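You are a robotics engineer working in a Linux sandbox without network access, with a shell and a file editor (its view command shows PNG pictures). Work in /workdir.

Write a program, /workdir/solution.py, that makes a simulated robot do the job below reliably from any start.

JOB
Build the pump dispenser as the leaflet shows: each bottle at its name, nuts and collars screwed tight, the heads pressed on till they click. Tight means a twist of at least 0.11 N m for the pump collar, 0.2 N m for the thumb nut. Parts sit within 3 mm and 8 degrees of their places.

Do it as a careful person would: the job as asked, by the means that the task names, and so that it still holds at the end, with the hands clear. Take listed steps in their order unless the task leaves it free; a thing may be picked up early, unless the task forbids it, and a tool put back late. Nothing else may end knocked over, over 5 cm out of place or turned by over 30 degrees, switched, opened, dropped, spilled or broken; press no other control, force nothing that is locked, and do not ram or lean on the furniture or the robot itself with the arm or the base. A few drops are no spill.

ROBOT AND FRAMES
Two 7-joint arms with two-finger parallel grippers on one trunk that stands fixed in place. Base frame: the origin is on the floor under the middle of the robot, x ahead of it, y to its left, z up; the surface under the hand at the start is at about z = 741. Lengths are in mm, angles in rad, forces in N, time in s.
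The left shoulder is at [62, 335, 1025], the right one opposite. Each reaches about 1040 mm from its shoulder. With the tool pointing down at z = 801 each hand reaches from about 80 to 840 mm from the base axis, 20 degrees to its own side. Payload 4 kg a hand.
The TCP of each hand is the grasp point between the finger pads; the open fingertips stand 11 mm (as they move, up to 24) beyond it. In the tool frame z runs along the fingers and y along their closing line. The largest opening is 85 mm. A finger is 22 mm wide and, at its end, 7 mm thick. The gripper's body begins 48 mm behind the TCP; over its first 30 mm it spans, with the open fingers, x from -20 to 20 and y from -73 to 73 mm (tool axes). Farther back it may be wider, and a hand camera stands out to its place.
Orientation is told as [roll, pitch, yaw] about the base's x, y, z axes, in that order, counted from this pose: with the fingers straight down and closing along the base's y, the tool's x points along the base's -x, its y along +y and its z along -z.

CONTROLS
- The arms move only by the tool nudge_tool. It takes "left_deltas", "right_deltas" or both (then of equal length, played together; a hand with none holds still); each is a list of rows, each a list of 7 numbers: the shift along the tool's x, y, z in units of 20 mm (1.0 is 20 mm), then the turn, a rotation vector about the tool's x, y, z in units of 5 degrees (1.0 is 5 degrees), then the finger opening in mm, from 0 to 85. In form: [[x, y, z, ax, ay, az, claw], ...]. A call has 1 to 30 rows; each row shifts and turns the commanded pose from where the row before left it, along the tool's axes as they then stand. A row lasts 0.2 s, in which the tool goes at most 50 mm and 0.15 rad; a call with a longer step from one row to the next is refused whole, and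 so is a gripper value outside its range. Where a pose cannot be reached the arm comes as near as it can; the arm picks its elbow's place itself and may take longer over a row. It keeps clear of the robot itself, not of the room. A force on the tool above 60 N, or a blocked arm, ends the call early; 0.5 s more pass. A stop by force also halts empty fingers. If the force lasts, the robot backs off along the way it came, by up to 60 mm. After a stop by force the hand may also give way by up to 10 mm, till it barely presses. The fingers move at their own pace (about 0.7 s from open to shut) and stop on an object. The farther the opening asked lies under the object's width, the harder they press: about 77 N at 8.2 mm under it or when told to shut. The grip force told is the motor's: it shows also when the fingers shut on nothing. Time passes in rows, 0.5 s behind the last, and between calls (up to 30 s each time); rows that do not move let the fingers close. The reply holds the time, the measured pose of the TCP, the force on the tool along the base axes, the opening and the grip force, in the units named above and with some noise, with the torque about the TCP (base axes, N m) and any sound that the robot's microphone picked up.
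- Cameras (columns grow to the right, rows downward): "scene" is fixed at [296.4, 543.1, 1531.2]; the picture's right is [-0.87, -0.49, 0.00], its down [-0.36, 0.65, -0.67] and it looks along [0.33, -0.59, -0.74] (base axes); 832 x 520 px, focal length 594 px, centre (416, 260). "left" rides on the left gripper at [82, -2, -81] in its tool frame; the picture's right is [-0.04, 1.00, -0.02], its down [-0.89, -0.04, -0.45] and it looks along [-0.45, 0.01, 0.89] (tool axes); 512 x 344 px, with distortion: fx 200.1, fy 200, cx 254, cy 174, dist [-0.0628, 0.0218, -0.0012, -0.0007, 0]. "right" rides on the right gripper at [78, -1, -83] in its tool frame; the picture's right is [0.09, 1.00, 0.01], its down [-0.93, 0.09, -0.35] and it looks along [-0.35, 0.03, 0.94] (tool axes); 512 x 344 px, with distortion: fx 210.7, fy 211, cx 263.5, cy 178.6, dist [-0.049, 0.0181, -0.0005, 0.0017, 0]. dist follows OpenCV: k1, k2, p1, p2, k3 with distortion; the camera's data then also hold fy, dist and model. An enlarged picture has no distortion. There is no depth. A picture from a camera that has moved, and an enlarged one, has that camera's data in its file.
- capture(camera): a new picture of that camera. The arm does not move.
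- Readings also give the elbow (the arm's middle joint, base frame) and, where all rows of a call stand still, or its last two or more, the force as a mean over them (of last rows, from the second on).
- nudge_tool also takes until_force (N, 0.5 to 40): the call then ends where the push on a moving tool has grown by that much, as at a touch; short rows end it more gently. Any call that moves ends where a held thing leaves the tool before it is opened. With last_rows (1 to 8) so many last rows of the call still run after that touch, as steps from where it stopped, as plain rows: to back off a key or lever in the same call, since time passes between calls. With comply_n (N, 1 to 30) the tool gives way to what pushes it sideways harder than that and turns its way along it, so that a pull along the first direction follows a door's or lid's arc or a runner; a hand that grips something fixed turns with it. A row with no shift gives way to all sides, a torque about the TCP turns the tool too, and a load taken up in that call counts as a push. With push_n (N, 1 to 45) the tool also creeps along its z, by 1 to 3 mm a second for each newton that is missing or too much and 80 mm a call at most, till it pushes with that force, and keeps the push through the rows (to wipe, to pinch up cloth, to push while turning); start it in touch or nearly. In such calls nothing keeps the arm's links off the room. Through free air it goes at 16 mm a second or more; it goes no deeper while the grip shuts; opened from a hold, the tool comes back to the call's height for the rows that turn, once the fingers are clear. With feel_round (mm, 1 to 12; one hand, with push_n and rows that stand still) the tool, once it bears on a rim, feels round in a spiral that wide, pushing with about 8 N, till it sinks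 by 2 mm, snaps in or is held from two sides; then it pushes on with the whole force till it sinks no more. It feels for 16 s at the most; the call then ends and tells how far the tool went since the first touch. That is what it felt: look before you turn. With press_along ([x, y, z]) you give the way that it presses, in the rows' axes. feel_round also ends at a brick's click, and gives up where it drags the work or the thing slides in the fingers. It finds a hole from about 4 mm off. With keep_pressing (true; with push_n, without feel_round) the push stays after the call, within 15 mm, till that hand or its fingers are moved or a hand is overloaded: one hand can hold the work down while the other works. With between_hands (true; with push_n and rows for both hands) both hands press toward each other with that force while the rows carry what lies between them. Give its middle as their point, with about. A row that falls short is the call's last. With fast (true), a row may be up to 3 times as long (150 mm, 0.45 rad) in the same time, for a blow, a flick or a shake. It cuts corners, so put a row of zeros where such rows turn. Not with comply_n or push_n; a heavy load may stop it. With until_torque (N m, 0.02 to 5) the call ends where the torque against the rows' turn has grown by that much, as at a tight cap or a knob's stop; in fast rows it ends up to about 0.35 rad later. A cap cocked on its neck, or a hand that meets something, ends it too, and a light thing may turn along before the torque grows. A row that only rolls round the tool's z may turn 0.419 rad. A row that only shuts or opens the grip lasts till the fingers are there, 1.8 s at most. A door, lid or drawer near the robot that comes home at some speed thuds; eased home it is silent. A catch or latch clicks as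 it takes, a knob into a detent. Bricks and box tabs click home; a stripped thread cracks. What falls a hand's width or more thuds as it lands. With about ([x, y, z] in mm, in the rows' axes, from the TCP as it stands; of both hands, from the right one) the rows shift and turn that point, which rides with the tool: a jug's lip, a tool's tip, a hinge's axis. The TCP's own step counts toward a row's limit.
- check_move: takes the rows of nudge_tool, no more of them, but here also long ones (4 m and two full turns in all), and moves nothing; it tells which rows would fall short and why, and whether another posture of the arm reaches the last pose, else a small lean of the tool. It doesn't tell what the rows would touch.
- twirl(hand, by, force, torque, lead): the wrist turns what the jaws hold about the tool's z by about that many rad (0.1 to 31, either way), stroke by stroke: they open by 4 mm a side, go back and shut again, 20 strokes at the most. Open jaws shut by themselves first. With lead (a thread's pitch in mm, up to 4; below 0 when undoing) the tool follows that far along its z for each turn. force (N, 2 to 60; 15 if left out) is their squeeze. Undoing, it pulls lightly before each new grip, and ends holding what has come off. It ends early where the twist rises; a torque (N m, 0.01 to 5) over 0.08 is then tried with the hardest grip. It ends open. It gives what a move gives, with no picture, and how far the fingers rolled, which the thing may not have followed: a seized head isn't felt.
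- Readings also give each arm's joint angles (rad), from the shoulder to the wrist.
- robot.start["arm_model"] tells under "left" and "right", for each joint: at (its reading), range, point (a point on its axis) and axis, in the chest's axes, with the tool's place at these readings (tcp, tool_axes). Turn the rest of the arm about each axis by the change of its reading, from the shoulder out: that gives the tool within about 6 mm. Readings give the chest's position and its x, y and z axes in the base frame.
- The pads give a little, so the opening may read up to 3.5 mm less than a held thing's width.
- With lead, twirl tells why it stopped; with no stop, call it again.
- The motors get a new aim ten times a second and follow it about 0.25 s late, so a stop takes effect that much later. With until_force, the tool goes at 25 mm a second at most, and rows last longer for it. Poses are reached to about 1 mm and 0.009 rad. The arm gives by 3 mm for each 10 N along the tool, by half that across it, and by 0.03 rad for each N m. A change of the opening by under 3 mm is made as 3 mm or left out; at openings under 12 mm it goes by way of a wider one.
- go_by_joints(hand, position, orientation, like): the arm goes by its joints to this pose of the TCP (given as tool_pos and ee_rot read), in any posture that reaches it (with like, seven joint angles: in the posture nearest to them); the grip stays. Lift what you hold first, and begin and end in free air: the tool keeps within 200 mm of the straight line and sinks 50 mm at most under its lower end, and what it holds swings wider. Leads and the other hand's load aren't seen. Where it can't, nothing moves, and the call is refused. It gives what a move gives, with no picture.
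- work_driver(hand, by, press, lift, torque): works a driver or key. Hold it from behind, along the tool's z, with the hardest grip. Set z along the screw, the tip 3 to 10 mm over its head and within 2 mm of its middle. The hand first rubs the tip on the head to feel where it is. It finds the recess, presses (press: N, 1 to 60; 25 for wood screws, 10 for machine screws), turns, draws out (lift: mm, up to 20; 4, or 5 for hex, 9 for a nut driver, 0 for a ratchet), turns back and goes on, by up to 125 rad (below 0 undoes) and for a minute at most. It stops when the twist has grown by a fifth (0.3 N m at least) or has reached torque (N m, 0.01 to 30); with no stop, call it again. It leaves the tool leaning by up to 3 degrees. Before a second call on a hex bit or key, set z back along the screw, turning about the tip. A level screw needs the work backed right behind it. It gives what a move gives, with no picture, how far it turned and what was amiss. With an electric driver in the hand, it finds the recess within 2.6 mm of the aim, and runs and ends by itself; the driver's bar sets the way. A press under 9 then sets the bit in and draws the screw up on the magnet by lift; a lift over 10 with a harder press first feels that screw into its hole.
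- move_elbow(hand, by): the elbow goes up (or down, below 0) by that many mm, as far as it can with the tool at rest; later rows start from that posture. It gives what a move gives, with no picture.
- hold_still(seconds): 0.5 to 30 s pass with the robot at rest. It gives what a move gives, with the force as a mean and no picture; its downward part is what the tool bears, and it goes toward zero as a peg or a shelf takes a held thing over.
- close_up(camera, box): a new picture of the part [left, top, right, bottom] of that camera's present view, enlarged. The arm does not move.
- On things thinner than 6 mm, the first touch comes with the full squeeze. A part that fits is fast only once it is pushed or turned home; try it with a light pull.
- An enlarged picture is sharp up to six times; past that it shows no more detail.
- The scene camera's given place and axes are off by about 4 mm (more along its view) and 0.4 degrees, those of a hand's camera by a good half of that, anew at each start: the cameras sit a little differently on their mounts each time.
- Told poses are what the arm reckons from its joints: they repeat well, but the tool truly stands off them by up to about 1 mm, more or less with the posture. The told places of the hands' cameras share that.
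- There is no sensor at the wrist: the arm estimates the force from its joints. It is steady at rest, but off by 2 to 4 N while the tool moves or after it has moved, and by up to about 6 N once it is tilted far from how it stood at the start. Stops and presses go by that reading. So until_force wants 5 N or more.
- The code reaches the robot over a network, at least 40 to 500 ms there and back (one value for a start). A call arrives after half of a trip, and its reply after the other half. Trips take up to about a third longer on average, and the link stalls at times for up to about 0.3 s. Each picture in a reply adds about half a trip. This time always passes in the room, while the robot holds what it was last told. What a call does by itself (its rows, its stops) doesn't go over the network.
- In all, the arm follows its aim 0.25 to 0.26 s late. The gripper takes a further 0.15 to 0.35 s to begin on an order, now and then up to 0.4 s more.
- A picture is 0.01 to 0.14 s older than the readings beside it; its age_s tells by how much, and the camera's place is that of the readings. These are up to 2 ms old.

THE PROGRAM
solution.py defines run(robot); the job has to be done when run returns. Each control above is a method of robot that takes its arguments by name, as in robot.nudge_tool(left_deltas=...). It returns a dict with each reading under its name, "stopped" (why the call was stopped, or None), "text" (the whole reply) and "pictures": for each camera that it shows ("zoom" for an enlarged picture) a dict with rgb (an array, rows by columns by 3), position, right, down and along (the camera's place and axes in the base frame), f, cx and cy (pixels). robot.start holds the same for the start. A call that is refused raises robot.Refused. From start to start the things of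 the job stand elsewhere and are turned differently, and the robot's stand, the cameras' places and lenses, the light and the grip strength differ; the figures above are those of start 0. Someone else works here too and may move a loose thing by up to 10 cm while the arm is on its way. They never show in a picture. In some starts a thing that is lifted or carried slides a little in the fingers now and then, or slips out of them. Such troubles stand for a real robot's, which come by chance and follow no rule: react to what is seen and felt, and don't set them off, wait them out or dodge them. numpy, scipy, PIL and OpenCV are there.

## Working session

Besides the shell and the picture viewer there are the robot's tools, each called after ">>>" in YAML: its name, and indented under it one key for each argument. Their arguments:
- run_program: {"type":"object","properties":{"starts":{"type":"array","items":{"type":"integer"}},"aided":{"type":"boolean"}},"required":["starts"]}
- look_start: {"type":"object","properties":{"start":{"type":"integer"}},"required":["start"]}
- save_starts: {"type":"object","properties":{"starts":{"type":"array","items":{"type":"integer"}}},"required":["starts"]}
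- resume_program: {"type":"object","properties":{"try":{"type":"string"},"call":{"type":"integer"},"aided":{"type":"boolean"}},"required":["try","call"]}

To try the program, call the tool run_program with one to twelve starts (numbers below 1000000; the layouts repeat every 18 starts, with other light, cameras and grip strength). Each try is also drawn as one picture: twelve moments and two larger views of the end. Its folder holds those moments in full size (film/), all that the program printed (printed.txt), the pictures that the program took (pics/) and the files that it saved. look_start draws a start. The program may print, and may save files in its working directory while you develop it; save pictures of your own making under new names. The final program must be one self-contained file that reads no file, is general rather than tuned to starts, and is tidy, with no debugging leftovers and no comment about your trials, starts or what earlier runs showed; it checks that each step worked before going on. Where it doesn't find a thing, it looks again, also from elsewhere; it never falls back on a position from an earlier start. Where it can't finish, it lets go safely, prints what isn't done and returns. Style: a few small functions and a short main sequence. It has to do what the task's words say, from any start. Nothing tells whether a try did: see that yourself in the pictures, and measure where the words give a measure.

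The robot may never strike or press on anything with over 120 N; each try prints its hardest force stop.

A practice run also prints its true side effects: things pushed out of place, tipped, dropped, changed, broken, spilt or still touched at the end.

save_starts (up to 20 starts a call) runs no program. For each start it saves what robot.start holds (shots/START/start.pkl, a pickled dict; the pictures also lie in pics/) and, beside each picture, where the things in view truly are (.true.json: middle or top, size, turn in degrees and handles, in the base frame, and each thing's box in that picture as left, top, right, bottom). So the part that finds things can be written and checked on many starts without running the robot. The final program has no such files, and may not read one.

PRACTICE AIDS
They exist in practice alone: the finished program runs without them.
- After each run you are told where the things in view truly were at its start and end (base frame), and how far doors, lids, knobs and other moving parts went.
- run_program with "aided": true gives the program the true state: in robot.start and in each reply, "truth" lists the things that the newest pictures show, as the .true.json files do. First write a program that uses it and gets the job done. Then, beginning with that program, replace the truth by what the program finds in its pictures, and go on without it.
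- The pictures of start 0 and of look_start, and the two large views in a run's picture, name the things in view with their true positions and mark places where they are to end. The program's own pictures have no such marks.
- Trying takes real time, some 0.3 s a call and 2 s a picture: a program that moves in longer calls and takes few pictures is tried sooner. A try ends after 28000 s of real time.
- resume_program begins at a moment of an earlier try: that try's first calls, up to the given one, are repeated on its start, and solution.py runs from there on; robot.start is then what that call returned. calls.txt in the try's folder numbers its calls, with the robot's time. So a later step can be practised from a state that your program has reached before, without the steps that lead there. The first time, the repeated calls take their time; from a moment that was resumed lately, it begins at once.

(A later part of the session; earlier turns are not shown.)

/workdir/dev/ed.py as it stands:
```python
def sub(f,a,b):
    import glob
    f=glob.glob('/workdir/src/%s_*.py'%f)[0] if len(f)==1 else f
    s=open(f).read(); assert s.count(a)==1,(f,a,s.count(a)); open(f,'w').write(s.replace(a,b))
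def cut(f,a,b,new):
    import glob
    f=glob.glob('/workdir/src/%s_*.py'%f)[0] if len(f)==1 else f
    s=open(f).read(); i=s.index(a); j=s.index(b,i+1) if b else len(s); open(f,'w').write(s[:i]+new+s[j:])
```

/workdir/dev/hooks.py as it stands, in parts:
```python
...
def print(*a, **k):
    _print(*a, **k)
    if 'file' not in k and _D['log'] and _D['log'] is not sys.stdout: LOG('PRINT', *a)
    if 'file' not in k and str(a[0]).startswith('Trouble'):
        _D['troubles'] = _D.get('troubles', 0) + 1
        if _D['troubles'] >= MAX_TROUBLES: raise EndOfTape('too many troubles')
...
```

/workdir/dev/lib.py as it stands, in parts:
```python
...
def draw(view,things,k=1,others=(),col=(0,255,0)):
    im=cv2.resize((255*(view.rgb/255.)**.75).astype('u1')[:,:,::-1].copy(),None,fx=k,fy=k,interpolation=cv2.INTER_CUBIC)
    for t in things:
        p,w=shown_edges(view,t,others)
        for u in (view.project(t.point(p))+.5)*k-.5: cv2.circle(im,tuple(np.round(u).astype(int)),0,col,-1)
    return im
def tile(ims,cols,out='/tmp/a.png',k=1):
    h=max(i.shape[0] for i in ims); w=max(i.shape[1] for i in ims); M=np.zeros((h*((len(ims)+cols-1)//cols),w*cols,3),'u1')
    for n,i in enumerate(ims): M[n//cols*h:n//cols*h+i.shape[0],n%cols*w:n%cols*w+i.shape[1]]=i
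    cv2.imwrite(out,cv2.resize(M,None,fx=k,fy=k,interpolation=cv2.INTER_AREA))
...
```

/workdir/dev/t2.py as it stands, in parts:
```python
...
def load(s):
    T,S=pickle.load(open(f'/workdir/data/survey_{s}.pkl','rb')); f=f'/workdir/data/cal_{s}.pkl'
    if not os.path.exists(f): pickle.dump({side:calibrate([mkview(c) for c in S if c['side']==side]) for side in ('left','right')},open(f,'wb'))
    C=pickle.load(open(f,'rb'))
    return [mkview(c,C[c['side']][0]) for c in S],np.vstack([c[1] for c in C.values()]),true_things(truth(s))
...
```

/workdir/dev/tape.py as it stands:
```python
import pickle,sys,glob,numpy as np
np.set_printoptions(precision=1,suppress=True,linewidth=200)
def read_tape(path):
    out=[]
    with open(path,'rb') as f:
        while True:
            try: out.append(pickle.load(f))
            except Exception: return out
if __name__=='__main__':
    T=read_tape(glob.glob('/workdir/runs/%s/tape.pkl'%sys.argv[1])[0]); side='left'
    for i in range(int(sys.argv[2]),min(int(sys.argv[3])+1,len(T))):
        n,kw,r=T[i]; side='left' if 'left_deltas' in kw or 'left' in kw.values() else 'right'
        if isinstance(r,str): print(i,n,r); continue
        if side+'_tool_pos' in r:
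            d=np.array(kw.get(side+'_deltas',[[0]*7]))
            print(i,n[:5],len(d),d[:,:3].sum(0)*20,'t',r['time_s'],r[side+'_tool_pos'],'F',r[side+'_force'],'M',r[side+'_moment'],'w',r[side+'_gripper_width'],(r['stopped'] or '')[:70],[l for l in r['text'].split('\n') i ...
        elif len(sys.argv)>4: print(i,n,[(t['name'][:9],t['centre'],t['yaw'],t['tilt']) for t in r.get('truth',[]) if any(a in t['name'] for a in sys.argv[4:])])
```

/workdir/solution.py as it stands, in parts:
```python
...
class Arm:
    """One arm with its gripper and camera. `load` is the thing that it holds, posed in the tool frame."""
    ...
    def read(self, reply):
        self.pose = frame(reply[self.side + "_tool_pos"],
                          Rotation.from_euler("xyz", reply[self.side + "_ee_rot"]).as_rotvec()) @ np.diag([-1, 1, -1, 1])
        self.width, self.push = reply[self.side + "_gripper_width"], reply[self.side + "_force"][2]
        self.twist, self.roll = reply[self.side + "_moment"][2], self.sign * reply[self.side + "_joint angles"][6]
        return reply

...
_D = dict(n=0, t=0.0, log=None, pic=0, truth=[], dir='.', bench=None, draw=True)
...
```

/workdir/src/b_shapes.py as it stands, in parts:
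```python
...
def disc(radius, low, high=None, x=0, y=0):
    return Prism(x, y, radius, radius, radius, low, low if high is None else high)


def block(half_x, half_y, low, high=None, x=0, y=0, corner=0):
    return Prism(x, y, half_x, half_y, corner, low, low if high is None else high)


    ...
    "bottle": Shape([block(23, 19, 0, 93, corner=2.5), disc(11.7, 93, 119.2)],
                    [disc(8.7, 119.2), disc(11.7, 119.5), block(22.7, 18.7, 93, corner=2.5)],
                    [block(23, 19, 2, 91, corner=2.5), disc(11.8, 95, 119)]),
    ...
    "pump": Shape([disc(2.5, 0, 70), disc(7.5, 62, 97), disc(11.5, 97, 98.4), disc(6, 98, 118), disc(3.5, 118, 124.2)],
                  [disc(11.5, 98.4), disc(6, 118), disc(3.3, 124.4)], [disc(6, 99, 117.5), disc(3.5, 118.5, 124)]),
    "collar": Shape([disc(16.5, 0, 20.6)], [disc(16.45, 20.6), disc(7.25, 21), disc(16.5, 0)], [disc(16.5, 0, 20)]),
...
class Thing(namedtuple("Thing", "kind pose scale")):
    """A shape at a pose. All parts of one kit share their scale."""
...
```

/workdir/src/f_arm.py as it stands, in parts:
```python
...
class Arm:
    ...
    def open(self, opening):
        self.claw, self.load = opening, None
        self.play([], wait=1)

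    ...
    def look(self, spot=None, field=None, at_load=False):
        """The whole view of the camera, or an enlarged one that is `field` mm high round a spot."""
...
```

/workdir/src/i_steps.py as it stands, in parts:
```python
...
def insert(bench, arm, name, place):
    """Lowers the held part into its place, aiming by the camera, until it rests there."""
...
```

```bash
cd /workdir && ls runs && cat runs/028_start1/log.txt | tail -120 && cat dev/x_torque.py dev/x_oldreach.py
```

```text
002_start0
003_start16
004_start0
005_start0
007_start16
008_start16
009_start0
010_start0
011_start10
011_start11
011_start18
011_start19
011_start20
011_start3
011_start4
011_start5
011_start6
011_start7
011_start8
011_start9
012_start11
013_start11
014_start11
015_start11
016_start11
017_start11
018_start11
019_start11
020_start11
021_start11
022_start11
023_start11
024_start11
025_start0
025_start3
026_start0
026_start1
026_start2
026_start3
027_start1
027_start2
028_start1
  53  131.3 PICK_UP bottle 1 left side-105 tilt20
  55  135.4    see bottle@[824.9 160.2 744.2] y69.1 l0.0 moved [0.2 0.2 0. ] 0.2 share 0.98
  57  139.6    feel False off [ 0.1 -0.7 -0.3] push 0.1
  60  143.5    shut 20.9 at [819.9 163.8 861.1] roll 0.3
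  62  144.6    hand bottle shift [ 1.9  0.2 -1.4] turn [ 0.2 -1.6  0. ] share 0.71
  62  144.6       true in tool [-14.9   0.4  58.7] yaw -75 tilt 0
  63  146.1 INSERT left bottle 1 -60
  65  150.3    hand bottle shift [-1.6 -0.1  1.2] turn [-0.3  2.7 -0.2] share 0.40
  65  150.3       true in tool [-14.    0.3  57.1] yaw -74 tilt 3
  66  150.3    see stand@[688.5 -42.1 744.2] y-69.1 l0.0 moved [-0.   0.1  0. ] 0.1 share 0.74
  68  154.4    feel True off [ 0.5  0.  16.2] push 1.4
  71  157.3    hand bottle shift [-0.7 -0.2  2.6] turn [0.3 0.  0.2] share 0.41
  71  157.3       true in tool [-14.7   0.2  57.3] yaw -75 tilt 3
  72  157.3    see stand@[688.4 -42.2 744.2] y-69.1 l0.0 moved [-0.1 -0.1  0. ] 0.0 share 0.73
  74  161.6    feel False off [-0.9  0.1  3.2] push 5.6
  78  166.6    see bottle@[671.   10.  757.2] y109.4 l0.0 moved [2.4 0.2 0. ] -1.5 share 0.78
  78  166.6 FIT_PART bottle 2 bottle 0
  78  166.6 PICK_UP bottle 2 left side-120 tilt10
  80  170.8    see bottle@[644.2 352.4 744.2] y84.5 l0.0 moved [-0.4  0.1 -0. ] -0.2 share 0.95
  82  174.7    feel False off [0.1 0.2 0.1] push -0.5
  83  176.1    shut 21.6 at [641.8 354.2 861.1] roll 0.4
  85  177.2    hand bottle shift [-0.4  0.   0.8] turn [-0.1  0.1  0. ] share 0.86
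  85  177.2       true in tool [-6.8 -0.1 60.8] yaw -59 tilt 0
  86  178.7 INSERT left bottle 2 0
  88  186.4    hand bottle shift [ 0.  -0.2  0.3] turn [-0.   0.6 -0.1] share 0.74
  88  186.4       true in tool [-6.9 -0.  60.1] yaw -59 tilt 0
  89  186.4    see stand@[690.5 -42.2 744.2] y-69.7 l0.0 moved [-0.2 -0.2  0. ] -0.5 share 0.70
  93  193.2    feel False off [ 0.5 -0.1  5.3] push 5.2
  97  198.2    see bottle@[690.5 -42.3 757.2] y110.9 l0.0 moved [-0.  -0.1  0. ] 0.6 share 0.72
  97  198.2 FIT_PART bottle 3 bottle 60
  97  198.2 PICK_UP bottle 3 left side59 tilt20
  99  202.2    see bottle@[748.3 266.5 744.2] y-84.2 l0.0 moved [ 0.2 -0.   0. ] 0.7 share 0.94
 101  206.1    feel False off [ 0.3 -0.6  0.1] push 0.1
 104  210.1    shut 21.6 at [743.1 268.7 861.6] roll 0.1
 106  211.1    hand bottle shift [-0.1  0.4  0.2] turn [ 0.1 -0.1  0.1] share 0.91
 106  211.1       true in tool [-15.7   0.3  58.8] yaw -59 tilt 0
 107  212.7 INSERT left bottle 3 60
 109  220.1    hand bottle shift [ 1.2 -0.1 -1.4] turn [ 0.1  0.  -0. ] share 0.91
 109  220.1       true in tool [-15.7   0.4  58.5] yaw -60 tilt 1
 110  220.1    see stand@[690.5 -42.1 744.2] y-69.5 l0.0 moved [-0.1  0.2  0. ] 0.1 share 0.63
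 112  224.6    feel True off [ 0.5 -0.   6.6] push 1.7
 116  229.2    see bottle@[709.6 -94.2 757.2] y-70.7 l0.0 moved [-0.3  0.   0. ] -1.2 share 0.73
 116  229.2 FIT_PART bar 1 bar 0
 116  229.2 PICK_UP bar 1 left side0 tilt10
 118  233.0    see bar@[545.1 163.2 753.8] y29.4 l4.4 moved [-0.5 -0.4  0.7] 0.1 share 0.71
 120  237.0    feel False off [ 0.7 -0.1  0.4] push -0.5
 123  242.1    shut 35.6 at [540.6 160.7 778.3] roll -1.5
 125  243.2    hand bar shift [-0.2 -0.3  1.1] turn [ 0.1 -0.8  0.1] share 0.81
 125  243.2       true in tool [-0.1 -0.3 22. ] yaw 179 tilt 6
 126  244.9 INSERT left bar 1 0
 128  250.7    hand bar shift [ 0.3 -0.3  0.3] turn [ 0.1 -0.5  0. ] share 0.96
 128  250.7       true in tool [-0.3  0.  22. ] yaw -179 tilt 4
 129  250.7    see stand@[690.7 -42.  744.2] y-69.7 l0.0 moved [0.6 0.1 0. ] -0.2 share 0.64
 133  260.2    feel True off [ 0.6 -0.6  7.9] push 0.1
 137  264.8    see bar@[691.5 -41.2 844.8] y-69.5 l0.0 moved [0.8 0.7 0. ] 0.2 share 0.78
 137  264.8 FIT_PART nut 1 nut -116
 137  264.8 PICK_UP nut 1 left side15 tilt0
 139  271.6    see nut@[684.3 139.6 744.2] y0.0 l0.0 moved [-0.2 -0.2  0. ] 0.0 share 0.85
 141  276.2    feel False off [-0.3 -0.2  0.4] push -0.2
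 144  280.6    shut 24.5 at [684.9 139.4 770. ] roll -0.8
 146  281.6    hand nut shift [-0.4  0.2  1.3] turn [-0.  -2.4 -0. ] share 0.91
 146  281.6       true in tool [ 0.   0.4 19. ] yaw -101 tilt 0
 147  283.1 INSERT left nut 1 -116
 149  287.2    hand nut shift [-0.8  0.4  0.6] turn [-0.   0.6 -0. ] share 0.84
 149  287.2       true in tool [-0.2  0.4 18.6] yaw -102 tilt 0
 150  287.2    see bar@[690.8 -42.2 844.8] y-69.6 l0.0 moved [-0.7 -1.   0. ] -0.2 share 0.82
 154  294.1    feel False off [-1.   0.   4.2] push 5.2
 156  297.2 SCREW_DOWN nut 1 -116
 156  297.2 STEADY_STAND right nut@[653.4  58.6 858. ] y-39.6 l0.0
 160  338.4    feel True off [ 0.4 -0.2 30.6] push 4.5
 163  344.2    see nut@[652.9  58.8 858. ] y-39.6 l0.0 moved [-0.5  0.1  0. ] 0.0 share 0.92
 165  348.1    feel False off [0.4 0.  0.5] push -1.6
 167  413.3    twirl 0.4 rolled 15.533 z 884.4  
 169  475.4    twirl 0.4 rolled 12.566 z 882.8  
 171  516.0    twirl 0.4 rolled 5.62 z 882.3 he twist at the wrist rose to the torque asked for 
 172  516.0 roll 1.669 312/110 z860 other [('left', array([656.1,  60.8, 882.3])), ('right', array([ 704.1, -168.3,  782.6]))]
 179  526.6    shut 24.8 at [655.7  59.8 882.4] roll 0.2
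 261  611.6 -0.02 -0.02 | +1 -0.02 312/110 z860 | +1 0.01 311/110 z860 | +1 -0.02 311/110 z860 | +2 0.14 310/110 z860 | +2 -0.16 310/110 z860 | +4 0.15 309/110 z860 | +8 0.27 307/110 z860 | +16 0.20 292/110 z860 | +16 0.44 278/110 z860 | +16 0.46 264/109 z860 | +16 0.60 252/109 z860
 265  619.5    nudges [+5 z782.6 F11 M-0.04] [+0 z884.3 F1 M0.04] [+0 z882.7 F-0 M-0.03] [-10 z787.2 F2 M-0.45]
 267  621.1    see bar@[691.9 -40.6 844.8] y-70.8 l0.0 moved [1.6 1.5 0. ] -1.1 share 0.64
 268  621.1    see nut@[655.6  61.4 852.2] y-70.8 l0.0 moved [-0.9  0.5  0. ] 0.0 share 0.91
 268  621.1 FIT_PART pump 2 pump 0
 268  621.1 PICK_UP pump 2 right side0 tilt10
 271  631.4    see pump@[ 769.  -341.   755.3] y0.0 l0.0 moved [-0.2  0.1  0. ] 0.0 share 0.76
 273  635.1    feel False off [-0.1 -0.5 -0.2] push 3.6
 276  639.1    shut 10.8 at [ 766.6 -341.5  875.7] roll 0.1
 278  640.1    hand pump shift [-0.1  0.  -1.1] turn [-0.   0.4 -0. ] share 0.67
 278  640.1       true in tool [-8.3  0.5 61.2] yaw -51 tilt 0
 279  643.2 INSERT right pump 2 0
 281  646.8    hand pump shift [-0.9  0.1  1.9] turn [-0.  -3.3 -0. ] share 0.48
 281  646.8       true in tool [-8.6  0.3 61.5] yaw -51 tilt 0
 282  646.8    see bar@[691.1 -40.9 844.8] y-71.0 l0.0 moved [ 0.1 -0.8  0. ] -0.2 share 0.57
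 283  646.8    see bottle@[691.8 -41.2 757.2] y109.8 l0.0 moved [ 0.6 -0.3  0. ] 0.8 share 0.98
 287  658.1    feel False off [-0.2 -0.4  2.6] push 5.2
 291  662.7    see pump@[693.6 -41.7 778.5] y19.0 l0.0 moved [ 1.8 -0.5  0. ] 0.0 share 0.83
 291  662.7 FIT_PART collar 2 collar 0
 291  662.7 PICK_UP collar 2 right side15 tilt10
 293  666.1    see collar@[ 685.4 -231.6  744.2] y0.0 l0.0 moved [-0.1  0.1  0. ] 0.0 share 0.96
 295  669.9    feel False off [-0.5 -0.6  0.2] push 2.1
 298  674.4    shut 30.4 at [ 682.4 -232.6  774.3] roll 0.1
 300  675.5    hand collar shift [-0.6  0.3  0.8] turn [-0.1 -0.5 -0. ] share 0.64
 300  675.5       true in tool [ 0.3  0.3 19.6] yaw -89 tilt 0
 301  677.4 INSERT right collar 2 0
 303  681.7    hand collar shift [-0.1  0.3 -0.1] turn [ 0.  -0.3  0. ] share 0.86
 303  681.7       true in tool [-0.4  0.3 20.2] yaw -89 tilt 0
 304  681.7    see bar@[692.5 -41.4 844.8] y-71.0 l0.0 moved [-1.1  0.3  0. ] 0.0 share 0.69
 305  681.7    see pump@[694.  -41.8 778.5] y19.0 l0.0 moved [ 1.5 -0.4  0. ] 0.0 share 0.69
 309  690.2    feel True off [-0.3  0.3  3.6] push 3.5
 311  692.9 SCREW_DOWN collar 2 0
 311  692.9 STEADY_STAND left collar@[694.  -41.8 862.6] y4.0 l0.0
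 315  704.8    feel True off [ 0.2 -0.7 30.5] push 0.3
 318  710.8    see collar@[694.6 -42.  862.6] y4.0 l0.0 moved [ 0.6 -0.2  0. ] 0.0 share 0.68
 320  714.6    feel False off [ 0.8  0.1 -0.2] push 4.4
 323  781.5    twirl 0.25 rolled 15.359 z 888.9  
 325  807.3    twirl 0.25 rolled 1.257 z 888.1 he twist at the wrist rose to the torque asked for 
 326  807.3 roll 0.902 310/100 z864 other [('left', array([625.6,  64. , 782.5])), ('right', array([691.3, -43.3, 888.1]))]
 333  817.9    shut 29.5 at [691.6 -42.5 888. ] roll -0.7
 415  902.9 0.05 -0.04 | +1 -0.10 309/100 z864 | +1 0.01 309/100 z864 | +1 0.35 308/100 z864 | +2 0.62 308/99 z864 | +2 0.60 308/97 z864 | +4 -0.05 308/92 z864 | +8 0.19 308/84 z864 | +16 0.01 308/68 z864 | +16 -0.02 308/52 z864 | +16 0.21 308/36 z864 | +16 0.25 308/20 z864
 416  904.4 CUT done
 416  904.4 END real 1487
def after_twirl(bench, arm, thing):
    def yaws():
        T = arm.robot.capture(camera=arm.side)['truth']
        t = min((t for t in T if thing.kind in t['name']), key=lambda t: length(t['centre'] - thing.at)); s = [t for t in T if 'bar' in t['name']][0]
        return '%d/%d z%d' % ((t['yaw'] - s['yaw']) % 360, s['yaw'], t['centre'][2])
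    def mz(): return np.mean([arm.read(arm.robot.hold_still(seconds=.5))[arm.side + '_moment'][2] for _ in range(5)])
    LOG('roll', arm.roll, yaws(), 'other', [(a.side, a.pose[:3, 3]) for a in bench.arms])
    arm.move(arm.pose @ frame(turn=(0, 0, -1.6))); op = arm.claw
    m0 = mz(); arm.shut(); o = ['%.2f' % m0, '%.2f' % (mz() - m0)]
    for deg in [1, 1, 1, 2, 2, 4, 8, 16, 16, 16, 16]:
        r = arm.move(arm.pose @ frame(turn=(0, 0, np.radians(deg))), wait=1); o.append('| +%d %.2f %s' % (deg, mz() - m0, yaws()))
    LOG(*o); arm.open(op)
    if thing.kind == 'collar': raise EndOfTape('done')
STEPS[:] = [s for s in STEPS]
_fp = fit_part
def fit_part(bench, name, kind, place):
    if name not in ('nut 2', 'pump 1', 'pump 3', 'collar 1'): _fp(bench, name, kind, place)
def overreach(bench, poses):
    wrists = [(x * bench.scale, 0, z * bench.scale + WRIST) for places, z in ((POSTS, 175), (POCKETS, 192)) for x in places]
    wrists = np.array([apply(pose, wrists) for pose in poses])
    return np.min([length(wrists - arm.shoulder) for arm in bench.arms], 0).max(1) - REACH
```

```bash
cd /workdir && ls runs/028_start1 runs/028_start1/dbg runs/028_start1/film; cat dev/mont.py; nproc; free -g
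```

```text
runs/028_start1:
calls.txt
dbg
film
film.png
log.txt
pics
printed.txt
solution.py
tape.pkl

runs/028_start1/dbg:
0041_see_stand.jpg
0053_see_stand.jpg
0055_see_bottle.jpg
0062_hand_bottle.jpg
0065_hand_bottle.jpg
0066_see_stand.jpg
0071_hand_bottle.jpg
0072_see_stand.jpg
0078_see_bottle.jpg
0080_see_bottle.jpg
0085_hand_bottle.jpg
0088_hand_bottle.jpg
0089_see_stand.jpg
0097_see_bottle.jpg
0099_see_bottle.jpg
0106_hand_bottle.jpg
0109_hand_bottle.jpg
0110_see_stand.jpg
0116_see_bottle.jpg
0118_see_bar.jpg
0125_hand_bar.jpg
0128_hand_bar.jpg
0129_see_stand.jpg
0137_see_bar.jpg
0139_see_nut.jpg
0146_hand_nut.jpg
0149_hand_nut.jpg
0150_see_bar.jpg
0163_see_nut.jpg
0267_see_bar.jpg
0268_see_nut.jpg
0271_see_pump.jpg
0278_hand_pump.jpg
0281_hand_pump.jpg
0282_see_bar.jpg
0283_see_bottle.jpg
0291_see_pump.jpg
0293_see_collar.jpg
0300_hand_collar.jpg
0303_hand_collar.jpg
0304_see_bar.jpg
0305_see_pump.jpg
0318_see_collar.jpg

runs/028_start1/film:
00_0s.png
01_25s.png
02_54s.png
03_108s.png
04_137s.png
05_171s.png
06_220s.png
07_279s.png
08_413s.png
09_574s.png
10_706s.png
11_904s.png
import sys
from PIL import Image, ImageDraw
def mont(fs,out,cols,scale=1,crop=None):
    ims=[Image.open(f).convert('RGB') for f in fs]
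    if crop: ims=[i.crop((i.width//2-crop[0]//2,i.height//2-crop[1]//2,i.width//2+crop[0]//2,i.height//2+crop[1]//2)) for i in ims]
    w=int(max(i.width for i in ims)*scale); h=int(max(i.height for i in ims)*scale)
    M=Image.new('RGB',(w*cols,h*((len(ims)+cols-1)//cols)))
    for k,i in enumerate(ims):
        i=i.resize((int(i.width*scale),int(i.height*scale)),Image.LANCZOS)
        ImageDraw.Draw(i).text((3,3),fs[k].split('/')[-1][:-4],fill=(255,255,0))
        M.paste(i,((k%cols)*w,(k//cols)*h))
    M.save(out)
if __name__=='__main__':
    mont(sys.argv[4:],sys.argv[1],int(sys.argv[2]),float(sys.argv[3]))
2
               total        used        free      shared  buff/cache   available
Mem:               3           0           3           0           0           3
Swap:              0           0           0
```

View /workdir/runs/028_start1/film.png

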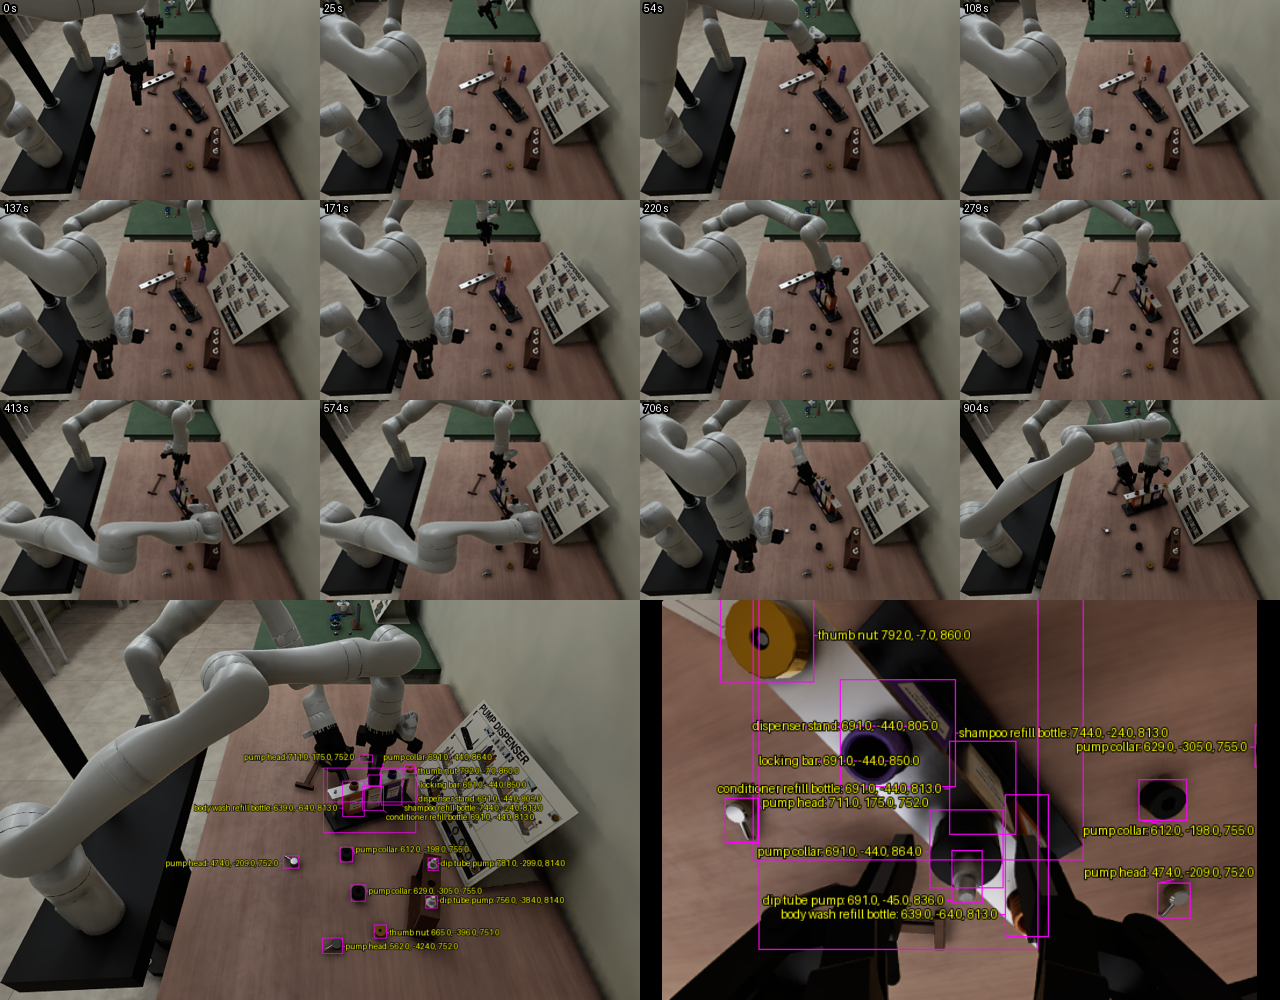

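```bash
cd /workdir && python3 dev/mont.py /tmp/m.png 4 0.9 runs/028_start1/dbg/*hand*.jpg
```

```text
(no output)
```

View /tmp/m.png

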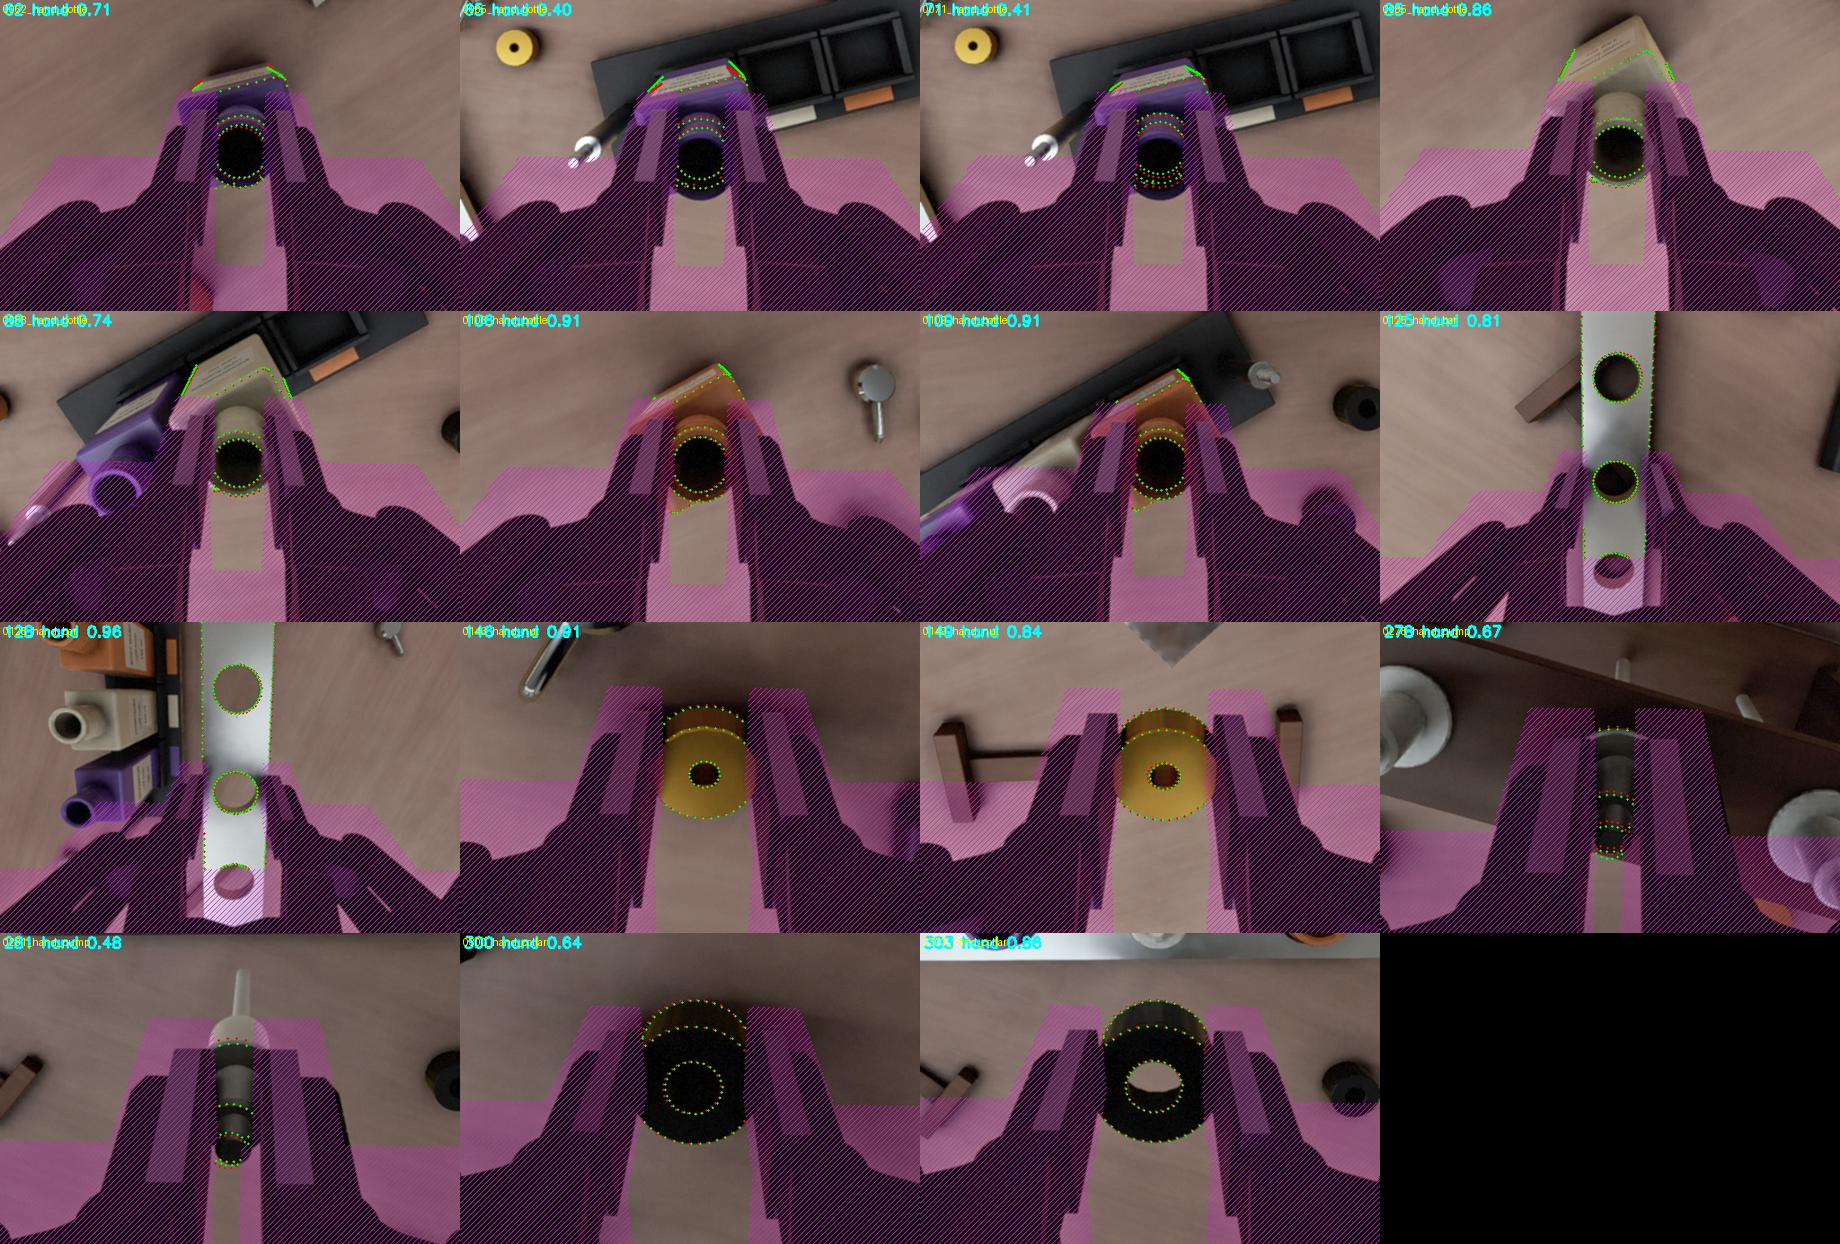

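```bash
cd /workdir && python3 - <<'E'
import json,glob
f=glob.glob('shots/0/pics/*scene*.true.json')[0]
d=json.load(open(f))
for t in (d if isinstance(d,list) else d.get('things',d)): print(t)
E
cat dev/t1.py dev/lib.py dev/sim_plan.py; ls data; python3 dev/tape.py 028_start1 156 171; python3 dev/tape.py 028_start1 311 325
```

```text
{'name': 'dispenser stand', 'centre': [711.0, -32.0, 808.0], 'size': [279.0, 88.0, 134.0], 'yaw': -106.0, 'tilt': 0, 'foot_top_z': [741.0, 875.0], 'box': [283, 178, 435, 326]}
{'name': 'shampoo refill bottle', 'centre': [660.0, 350.0, 803.0], 'size': [48.0, 39.0, 124.0], 'yaw': -121.0, 'tilt': 0, 'foot_top_z': [741.0, 865.0], 'box': [206, 412, 265, 484]}
{'name': 'dip tube pump', 'centre': [787.0, -313.0, 818.0], 'size': [24.0, 24.0, 129.0], 'yaw': -95.0, 'tilt': 0, 'foot_top_z': [754.0, 883.0], 'box': [397, 108, 409, 163]}
{'name': 'conditioner refill bottle', 'centre': [782.0, 160.0, 803.0], 'size': [48.0, 39.0, 124.0], 'yaw': -114.0, 'tilt': 0, 'foot_top_z': [741.0, 865.0], 'box': [231, 274, 280, 344]}
{'name': 'dip tube pump', 'centre': [769.0, -359.0, 818.0], 'size': [24.0, 24.0, 129.0], 'yaw': -54.0, 'tilt': 0, 'foot_top_z': [754.0, 883.0], 'box': [416, 99, 428, 154]}
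{'name': 'body wash refill bottle', 'centre': [714.0, 253.0, 803.0], 'size': [48.0, 39.0, 124.0], 'yaw': -79.0, 'tilt': 0, 'foot_top_z': [741.0, 865.0], 'box': [225, 338, 277, 409]}
{'name': 'dip tube pump', 'centre': [751.0, -405.0, 818.0], 'size': [24.0, 24.0, 129.0], 'yaw': 135.0, 'tilt': 0, 'foot_top_z': [754.0, 883.0], 'box': [435, 91, 446, 145]}
{'name': 'locking bar', 'centre': [566.0, 177.0, 756.0], 'size': [273.0, 39.0, 8.0], 'yaw': 87.0, 'tilt': 0, 'foot_top_z': [752.0, 761.0], 'box': [300, 319, 429, 476]}
{'name': 'pump collar', 'centre': [713.0, 161.0, 752.0], 'size': [34.0, 34.0, 22.0], 'yaw': -94.0, 'tilt': 0, 'foot_top_z': [741.0, 763.0], 'box': [283, 331, 307, 357]}
{'name': 'pump head', 'centre': [665.0, -248.0, 749.0], 'size': [24.0, 49.0, 17.0], 'yaw': -147.0, 'tilt': 0, 'foot_top_z': [741.0, 758.0], 'box': [435, 191, 447, 210]}
{'name': 'pump collar', 'centre': [494.0, -212.0, 752.0], 'size': [34.0, 34.0, 22.0], 'yaw': -114.0, 'tilt': 0, 'foot_top_z': [741.0, 763.0], 'box': [506, 232, 526, 254]}
{'name': 'pump head', 'centre': [586.0, -272.0, 749.0], 'size': [24.0, 49.0, 17.0], 'yaw': -64.0, 'tilt': 0, 'foot_top_z': [741.0, 758.0]}
{'name': 'pump collar', 'centre': [666.0, -389.0, 752.0], 'size': [34.0, 34.0, 22.0], 'yaw': -101.0, 'tilt': 0, 'foot_top_z': [741.0, 763.0], 'box': [463, 152, 470, 169]}
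{'name': 'pump head', 'centre': [633.0, 207.0, 749.0], 'size': [24.0, 49.0, 17.0], 'yaw': 74.0, 'tilt': 0, 'foot_top_z': [741.0, 758.0], 'box': [310, 377, 335, 404]}
{'name': 'thumb nut', 'centre': [769.0, -239.0, 748.0], 'size': [28.0, 28.0, 14.0], 'yaw': -106.0, 'tilt': 0, 'foot_top_z': [741.0, 756.0], 'box': [386, 181, 400, 193]}
{'name': 'thumb nut', 'centre': [515.0, -122.0, 748.0], 'size': [28.0, 28.0, 14.0], 'yaw': -97.0, 'tilt': 0, 'foot_top_z': [741.0, 756.0], 'box': [477, 264, 494, 280]}
__name__='x'; exec(open('/workdir/dev/t2.py').read())
for s in sys.argv[1:] or ALL:
    V,P,TT=load(s); t0=time.time()
    st,sh=find_stand(V); k=st.scale; z=st.at[2]; lf=find_leaflet(P[P[:,2]>z+15])
    print(s,st.at-TT[0].at,'k %.4f %.4f'%(k,TT[0].scale),'share %.2f'%sh,'t %.1f'%(time.time()-t0),end=' ')
    taken=[st,lf]
    for kind,foot,n in [('bar',11*k,1),('pump',12*k,3),('bottle',0,3),('collar',0,3),('nut',0,2),('head',0,3)]:
        F=find(Thing(kind,upright((0,0,z+foot)),k),V,n+1,[t for t in taken if kind!='rack' or t.kind!='pump']); taken+=[f[0] for f in F[:n]]; out=[]
        for c,sh in F:
            t=min((t for t in TT if t.kind==(kind if kind!='rack' else 'pump')),key=lambda t:length((c.at-t.at)[:2]))
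            dy=wrapped(c.yaw-t.yaw) if kind=='head' else wrapped(2*(c.yaw-t.yaw))/2 if kind in('bar','bottle') else 0
            out.append('%s%.2f%s'%('' if length((c.at-t.at)[:2])<3 else 'x',sh,'Y%d'%np.degrees(dy) if abs(dy)>.06 else ''))
        print('|',kind,*out,end=' ')
    print('t %.0f'%(time.time()-t0),flush=True)
import glob,pickle,time,sys
for _f in sorted(glob.glob('/workdir/src/*.py')): exec(compile(open(_f).read(),_f,'exec'))
np.set_printoptions(precision=2,suppress=True,linewidth=200)
def draw(view,things,k=1,others=(),col=(0,255,0)):
    im=cv2.resize((255*(view.rgb/255.)**.75).astype('u1')[:,:,::-1].copy(),None,fx=k,fy=k,interpolation=cv2.INTER_CUBIC)
    for t in things:
        p,w=shown_edges(view,t,others)
        for u in (view.project(t.point(p))+.5)*k-.5: cv2.circle(im,tuple(np.round(u).astype(int)),0,col,-1)
    return im
def tile(ims,cols,out='/tmp/a.png',k=1):
    h=max(i.shape[0] for i in ims); w=max(i.shape[1] for i in ims); M=np.zeros((h*((len(ims)+cols-1)//cols),w*cols,3),'u1')
    for n,i in enumerate(ims): M[n//cols*h:n//cols*h+i.shape[0],n%cols*w:n%cols*w+i.shape[1]]=i
    cv2.imwrite(out,cv2.resize(M,None,fx=k,fy=k,interpolation=cv2.INTER_AREA))
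def mkview(c,e=np.eye(4)):
    v=View(c,e)
    for lo,hi in hand_boxes(c['width'])[:5]:
        m=np.sign(hi-lo)*3; v.hide(apply(c['tool'],list(itertools.product(*zip(lo-m,hi+m)))))
    return v
sys.path.insert(0,'/workdir/dev'); from tr import truth
NAMES={'stand':'stand','bottle':'bottle','bar':'bar','nut':'nut','pump':'dip','collar':'collar','head':'head','rack':'rack'}
def true_things(T):
    k=[t for t in T if 'stand' in t['name']][0]['size'][0]/270; out=[]
    for t in T:
        kind=[a for a,b in NAMES.items() if b in t['name']][0]
        p=upright([*t['centre'][:2],t['centre'][2]-t['size'][2]/2],np.radians(t['yaw']))
        if kind=='head': p=p@frame((0,12.25*k,0))
        out.append(Thing(kind,p,k))
    return out
exec(open('/workdir/dev/lib.py').read())
class Fake:
    def __init__(s,n): s.start=pickle.load(open(f'/workdir/shots/{n}/start.pkl','rb'))
def bench_for(n):
    b=Bench(Fake(n)); TT=true_things(truth(n)); st=[t for t in TT if t.kind=='stand'][0]; b.table=st.at[2]; b.scale=st.scale; b.things['stand']=st
    for kind in PARTS:
        for i,t in enumerate(sorted((t for t in TT if t.kind==kind),key=lambda t:-t.at[1])):
            if kind not in('bar','pump'): t=t.posed(raised(t.pose,b.table-t.at[2]))
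            b.things[f'{kind} {i+1}']=t
    p=[t.at for t in TT if t.kind=='pump']; b.things['rack']=Thing('rack',upright((*np.mean(p,0)[:2],b.table),heading(p[0]-p[1])),b.scale); b.bar_rest=b.things['bar 1'].at
    return b
if __name__=='__main__':
  for n in map(int,sys.argv[1:]):
    b=bench_for(n); st=b.things['stand']; t0=time.time(); o=overreach(b,[st.pose])[0]; print(n,'over %.0f'%o,end=' ')
    if o>0:
        p=better_stand_pose(b); b.move_stand(p); print('move',(p[:2,3]-st.at[:2]).round(),'%.0f'%np.degrees(b.things['stand'].yaw-st.yaw),'gap %.0f'%min(b.things['stand'].gap(t.point(skin(t.kind))) for t in b.others('stand')),end=' ')
    for kind,part in PARTS.items():
        print('|',kind,end=' ')
        for i,x in enumerate(part.places):
            name=f'{kind} {i+1}'
            if name not in b.things: continue
            if kind=='bottle': x=part.places[(i+n)%3]
            goals=[b.seat(kind,x,part.stroke)@upright((0,0,0),a) for a in np.radians(part.turns)]
            for _ in range(3):
                try: plan,direct=plan_for(b,name,goals)
                except Trouble as e: print('FAIL',end=' '); break
                print('%s%d%s'%(plan.arm.side[0],round(np.degrees(np.arcsin(plan.grip[2,0]))),'' if direct else '>'),end=' ')
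                b.things[name]=b.things[name].posed(plan.goal)
                if direct: break
            b.fitted(name,b.things[name].posed(raised(goals[0],-part.stroke*b.scale)))
            if kind in THREADS:
                w=b.things[name]; poses=screwing_poses(w); arm,helper=sorted(b.arms,key=lambda arm: arm.strain(poses).min()+9*(arm.sign*x>0))
                try: p=steadying_pose(b,helper,w); print('(%s%d,%d)'%(helper.side[0],np.degrees(np.arccos(-p[2,2])),Thing('twirl',upright(w.at),1).gap(apply(p,hand_points(0)),150)),end=' ')
                except Trouble: print('(FAIL)',end=' ')
    print('t %.0f'%(time.time()-t0),flush=True)
cal_10.pkl
cal_11.pkl
cal_18.pkl
cal_19.pkl
cal_20.pkl
cal_3.pkl
cal_4.pkl
cal_5.pkl
cal_6.pkl
cal_7.pkl
cal_8.pkl
cal_9.pkl
survey_10.pkl
survey_11.pkl
survey_18.pkl
survey_19.pkl
survey_20.pkl
survey_3.pkl
survey_4.pkl
survey_5.pkl
survey_6.pkl
survey_7.pkl
survey_8.pkl
survey_9.pkl
156 nudge 4 [ -0.3  -0.1 -35. ] t 297.2 [653.7, 58.6, 915.2] F [0.3, -0.7, -1.0] M [0.01, 0.05, -0.06] w 40.9  
157 nudge 16 [-341.6 -349.3 -112.3] t 331.2 [397.9, 479.2, 1027.5] F [-0.4, 0.2, -1.2] M [-0.11, 0.04, 0.04] w 40.9  
158 nudge 14 [297.2  40.1 266.8] t 334.9 [704.1, -208.9, 837.6] F [1.4, 2.2, 1.5] M [-0.13, 0.16, -0.03] w 0.0  
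159 nudge 4 [ 0.1 -0.2 59.6] t 336.5 [703.3, -168.2, 794.0] F [0.5, 2.5, 3.4] M [-0.51, 0.14, 0.09] w 0.0  
160 nudge 11 [-28.6   0.6  30.7] t 338.4 [704.3, -168.4, 782.7] F [-0.2, -0.7, 4.5] M [-0.26, 0.05, -0.05] w 0.0 stopped in row 6 (right hand): the force on the tool changed by as muc 
161 nudge 3 [-3.4  0.   3.7] t 339.7 [704.1, -168.3, 782.6] F [-2.5, -1.3, 10.8] M [-0.23, 0.13, -0.04] w 0.0  
162 nudge 19 [314.5 333.9  98.3] t 344.2 [625.1, 74.5, 930.3] F [0.1, 0.3, -0.1] M [-0.07, 0.04, 0.0] w 40.9  
164 nudge 3 [31.9 -0.1 14.7] t 345.8 [653.0, 58.4, 915.3] F [0.4, -1.8, -0.4] M [0.21, 0.01, 0.07] w 40.9  
165 nudge 8 [-0.2 -0.2 29.6] t 348.1 [653.3, 58.8, 886.2] F [-0.1, -0.6, -1.6] M [0.05, 0.03, 0.08] w 40.9  
166 nudge 3 [-0.3  0.2  0.5] t 349.4 [653.2, 58.7, 885.8] F [-0.7, -0.2, -1.4] M [-0.02, -0.03, 0.07] w 40.9  
167 twirl 1 [0 0 0] t 413.3 [653.7, 59.1, 884.4] F [-0.4, -1.0, 1.1] M [0.04, -0.22, 0.06] w 37.3  
168 nudge 2 [ 0. -0.  0.] t 414.3 [653.7, 59.1, 884.3] F [-0.5, -1.1, 1.2] M [0.04, -0.23, 0.04] w 37.3  
169 twirl 1 [0 0 0] t 475.4 [655.0, 59.3, 882.8] F [-0.1, 0.9, -0.2] M [-0.19, -0.06, -0.03] w 36.7  
170 nudge 2 [0. 0. 0.] t 476.5 [655.0, 59.3, 882.7] F [-0.1, 1.0, -0.2] M [-0.21, -0.04, -0.03] w 36.7  
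171 twirl 1 [0 0 0] t 516.0 [656.1, 60.8, 882.3] F [-0.6, 0.3, -0.4] M [-0.05, -0.09, -0.01] w 36.0 the twist at the wrist rose to the torque asked for 
311 nudge 4 [  6.    0.1 -34.5] t 692.9 [690.8, -42.7, 926.0] F [-0.8, 1.5, 0.4] M [-0.22, -0.07, -0.04] w 47.2  
312 nudge 17 [-349.8  376.4 -141.8] t 697.4 [399.0, -479.6, 1028.9] F [-1.3, 1.2, 2.7] M [-0.22, -0.05, 0.02] w 47.2  
313 nudge 17 [-96.6 259.5 321.3] t 701.5 [604.3, 99.4, 836.6] F [-0.2, -1.6, 0.6] M [0.14, -0.05, 0.18] w 0.0  
314 nudge 4 [-0.7  0.9 58.8] t 702.9 [625.5, 63.8, 794.5] F [-0.7, -1.9, -1.1] M [0.05, -0.16, 0.23] w 0.0  
315 nudge 11 [29.5  0.2 30.4] t 704.8 [625.4, 63.9, 782.6] F [-0.5, -1.0, 0.3] M [-0.04, 0.01, 0.11] w 0.0 stopped in row 6 (left hand): the force on the tool changed by as much 
316 nudge 3 [ 3.4 -0.   3.6] t 706.1 [625.6, 64.0, 782.5] F [-3.3, 0.8, 8.1] M [-0.06, -0.02, 0.1] w 0.0  
317 nudge 20 [ 356.6 -341.4   90.1] t 710.8 [665.3, -58.0, 939.4] F [-0.8, 1.6, 0.1] M [-0.21, -0.11, -0.13] w 47.2  
319 nudge 3 [33.4  0.7 15.9] t 712.4 [694.6, -41.8, 923.0] F [0.7, 1.8, 2.3] M [-0.35, 0.13, -0.05] w 47.2  
320 nudge 8 [-0.   0.1 29.5] t 714.6 [695.4, -41.9, 893.3] F [-0.8, 2.1, 4.4] M [-0.28, -0.01, 0.02] w 47.2  
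321 nudge 3 [-0.7 -0.3 -0.2] t 715.9 [694.0, -41.8, 894.1] F [-3.0, 1.5, 1.6] M [-0.23, -0.36, -0.06] w 47.2  
322 nudge 3 [0.4 0.5 0.6] t 717.2 [694.8, -42.0, 893.9] F [-0.8, 2.3, 1.1] M [-0.3, -0.06, 0.03] w 47.2  
323 twirl 1 [0 0 0] t 781.5 [691.9, -42.3, 888.9] F [0.6, 2.5, 0.7] M [-0.47, 0.21, 0.02] w 44.8  
324 nudge 2 [-0.  0.  0.] t 782.5 [691.9, -42.3, 889.0] F [0.9, 2.6, 0.6] M [-0.46, 0.27, 0.0] w 44.8  
325 twirl 1 [0 0 0] t 807.3 [691.3, -43.3, 888.1] F [-2.9, 1.6, 1.2] M [-0.2, -0.36, -0.05] w 44.8 the twist at the wrist rose to the torque asked for 
```

```bash
cd /workdir && cat > dev/look_hook.py <<'E'
_look = Arm.look
def _look2(s, *a, **k):
    v = _look(s, *a, **k); b = _D['bench']
    with open(_D['dir'] + '/looks.pkl', 'ab') as f:
        pickle.dump(dict(n=_D['n'], side=s.side, err=s.mount_error, pose=s.pose, width=s.width, load=s.load and tuple(s.load), args=a, kw=k,
                         things={n: tuple(t) for n, t in b.things.items()}, missing=set(b.missing), seats=dict(b.seats), table=b.table, truth=_D['truth']), f)
    return v
Arm.look = _look2
E
cat > dev/harvest.py <<'E'
import sys,os
for d in sys.argv[1:]:
    g={}; exec(open(f'/workdir/runs/{d}/solution.py').read(),g); exec(open('/workdir/dev/look_hook.py').read(),g)
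    if os.path.exists('/tmp/looks.pkl'): os.remove('/tmp/looks.pkl')
    try: g['replay'](d)
    except Exception as e: print('err',e)
    os.system(f'cp /tmp/looks.pkl /workdir/runs/{d}/looks.pkl')
E
ls runs/02[5-8]*/tape.pkl; grep -c ' hand ' runs/02[5-8]*/log.txt; time python3 dev/harvest.py 028_start1 027_start2 026_start0 026_start3 2>&1 | tail -20; df -h /workdir | tail -1; du -sh runs
```

```text
runs/025_start0/tape.pkl
runs/025_start3/tape.pkl
runs/026_start0/tape.pkl
runs/026_start1/tape.pkl
runs/026_start2/tape.pkl
runs/026_start3/tape.pkl
runs/027_start1/tape.pkl
runs/027_start2/tape.pkl
runs/028_start1/tape.pkl
runs/025_start0/log.txt:2
runs/025_start3/log.txt:0
runs/026_start0/log.txt:15
runs/026_start1/log.txt:47
runs/026_start2/log.txt:14
runs/026_start3/log.txt:19
runs/027_start1/log.txt:11
runs/027_start2/log.txt:11
runs/028_start1/log.txt:15
Trouble: the nut 1 does not get tight
Trouble: the nut 1 does not get tight
Trouble: the bar 1 is not where it was
Not done: nut 1, nut 2, pump 1, pump 2, pump 3, collar 1, collar 2, collar 3, head 1, head 2, head 3
Trouble: the stand is not where it was
Trouble: the stand is not where it was
Trouble: the stand is not where it was
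Trouble: the stand is not where it was
Trouble: the stand is not where it was
Trouble: the stand is not where it was
Trouble: the stand is not where it was
Not done: bar 1, nut 1, nut 2, pump 1, pump 2, pump 3, collar 1, collar 2, collar 3, head 1, head 2, head 3
Trouble: the stand is not where it was
Trouble: the stand is not where it was
Trouble: the stand is not where it was
Trouble: the stand is not where it was
Trouble: the stand is not where it was
Trouble: the stand is not where it was
Trouble: the stand is not where it was
Not done: bar 1, nut 1, nut 2, pump 1, pump 2, pump 3, collar 1, collar 2, collar 3, head 1, head 2, head 3
/dev/vda        252G  2.9G   79G   4% /
1.2G	runs
real	5m35.457s
user	5m18.068s
sys	0m3.796s
```

```bash
cd /workdir && cat >> dev/lib.py <<'E'
from tape import read_tape
class _Bot:
    def __init__(s,tape): s.start=tape[0][2]; s.reply=None
    def close_up(s,**k): return s.reply
    capture=close_up
def looks(folder,want=lambda L:True):
    """yields (L, arm, view) with the current code"""
    tape=read_tape(f'/workdir/runs/{folder}/tape.pkl'); bot=_Bot(tape); arms={s:Arm(bot,s) for s in('left','right')}
    for L in read_tape(f'/workdir/runs/{folder}/looks.pkl'):
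        if not want(L): continue
        a=arms[L['side']]; a.mount_error,a.pose,a.width=L['err'],L['pose'],L['width']; a.load=L['load'] and Thing(*L['load']); bot.reply=tape[L['n']][2]
        L['things']={n:Thing(*t) for n,t in L['things'].items()}
        yield L,a,a.look(*L['args'],**L['kw'])
E
python3 - <<'E'
import sys; sys.path.insert(0,'/workdir/dev')
from ed import *
sub('b','''[disc(8.7, 119.2), disc(11.7, 119.5), block(22.7, 18.7, 93, corner=2.5)],''','''[disc(8.7, 119.2), disc(11.7, 119.5)] + [block(22.7, 18.7, z, corner=2.5) for z in (93, 1)],''')
sub('b','''[disc(11.5, 98.4), disc(6, 118), disc(3.3, 124.4)], [disc(6, 99, 117.5), disc(3.5, 118.5, 124)]),''','''[disc(11.5, 98.4), disc(6, 118), disc(3.3, 124.4), disc(7.5, 62), disc(2.5, 0)],
                  [disc(6, 99, 117.5), disc(3.5, 118.5, 124), disc(7.5, 62, 97), disc(2.5, 0, 62)]),''')
E
cat > dev/h1.py <<'E'
exec(open('/workdir/dev/lib.py').read())
ims=[]
for d in sys.argv[2:]:
    for L,a,v in looks(d,lambda L:L['kw'].get('at_load') and L['load'][0]==sys.argv[1]):
        ims.append(draw(v,[a.held],2)[0:560,256:768])
tile(ims[:12],4)
E
python3 dev/h1.py pump 028_start1; cp /tmp/a.png /tmp/b.png; python3 dev/h1.py bottle 028_start1 027_start2
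```

```text
(no output)
```

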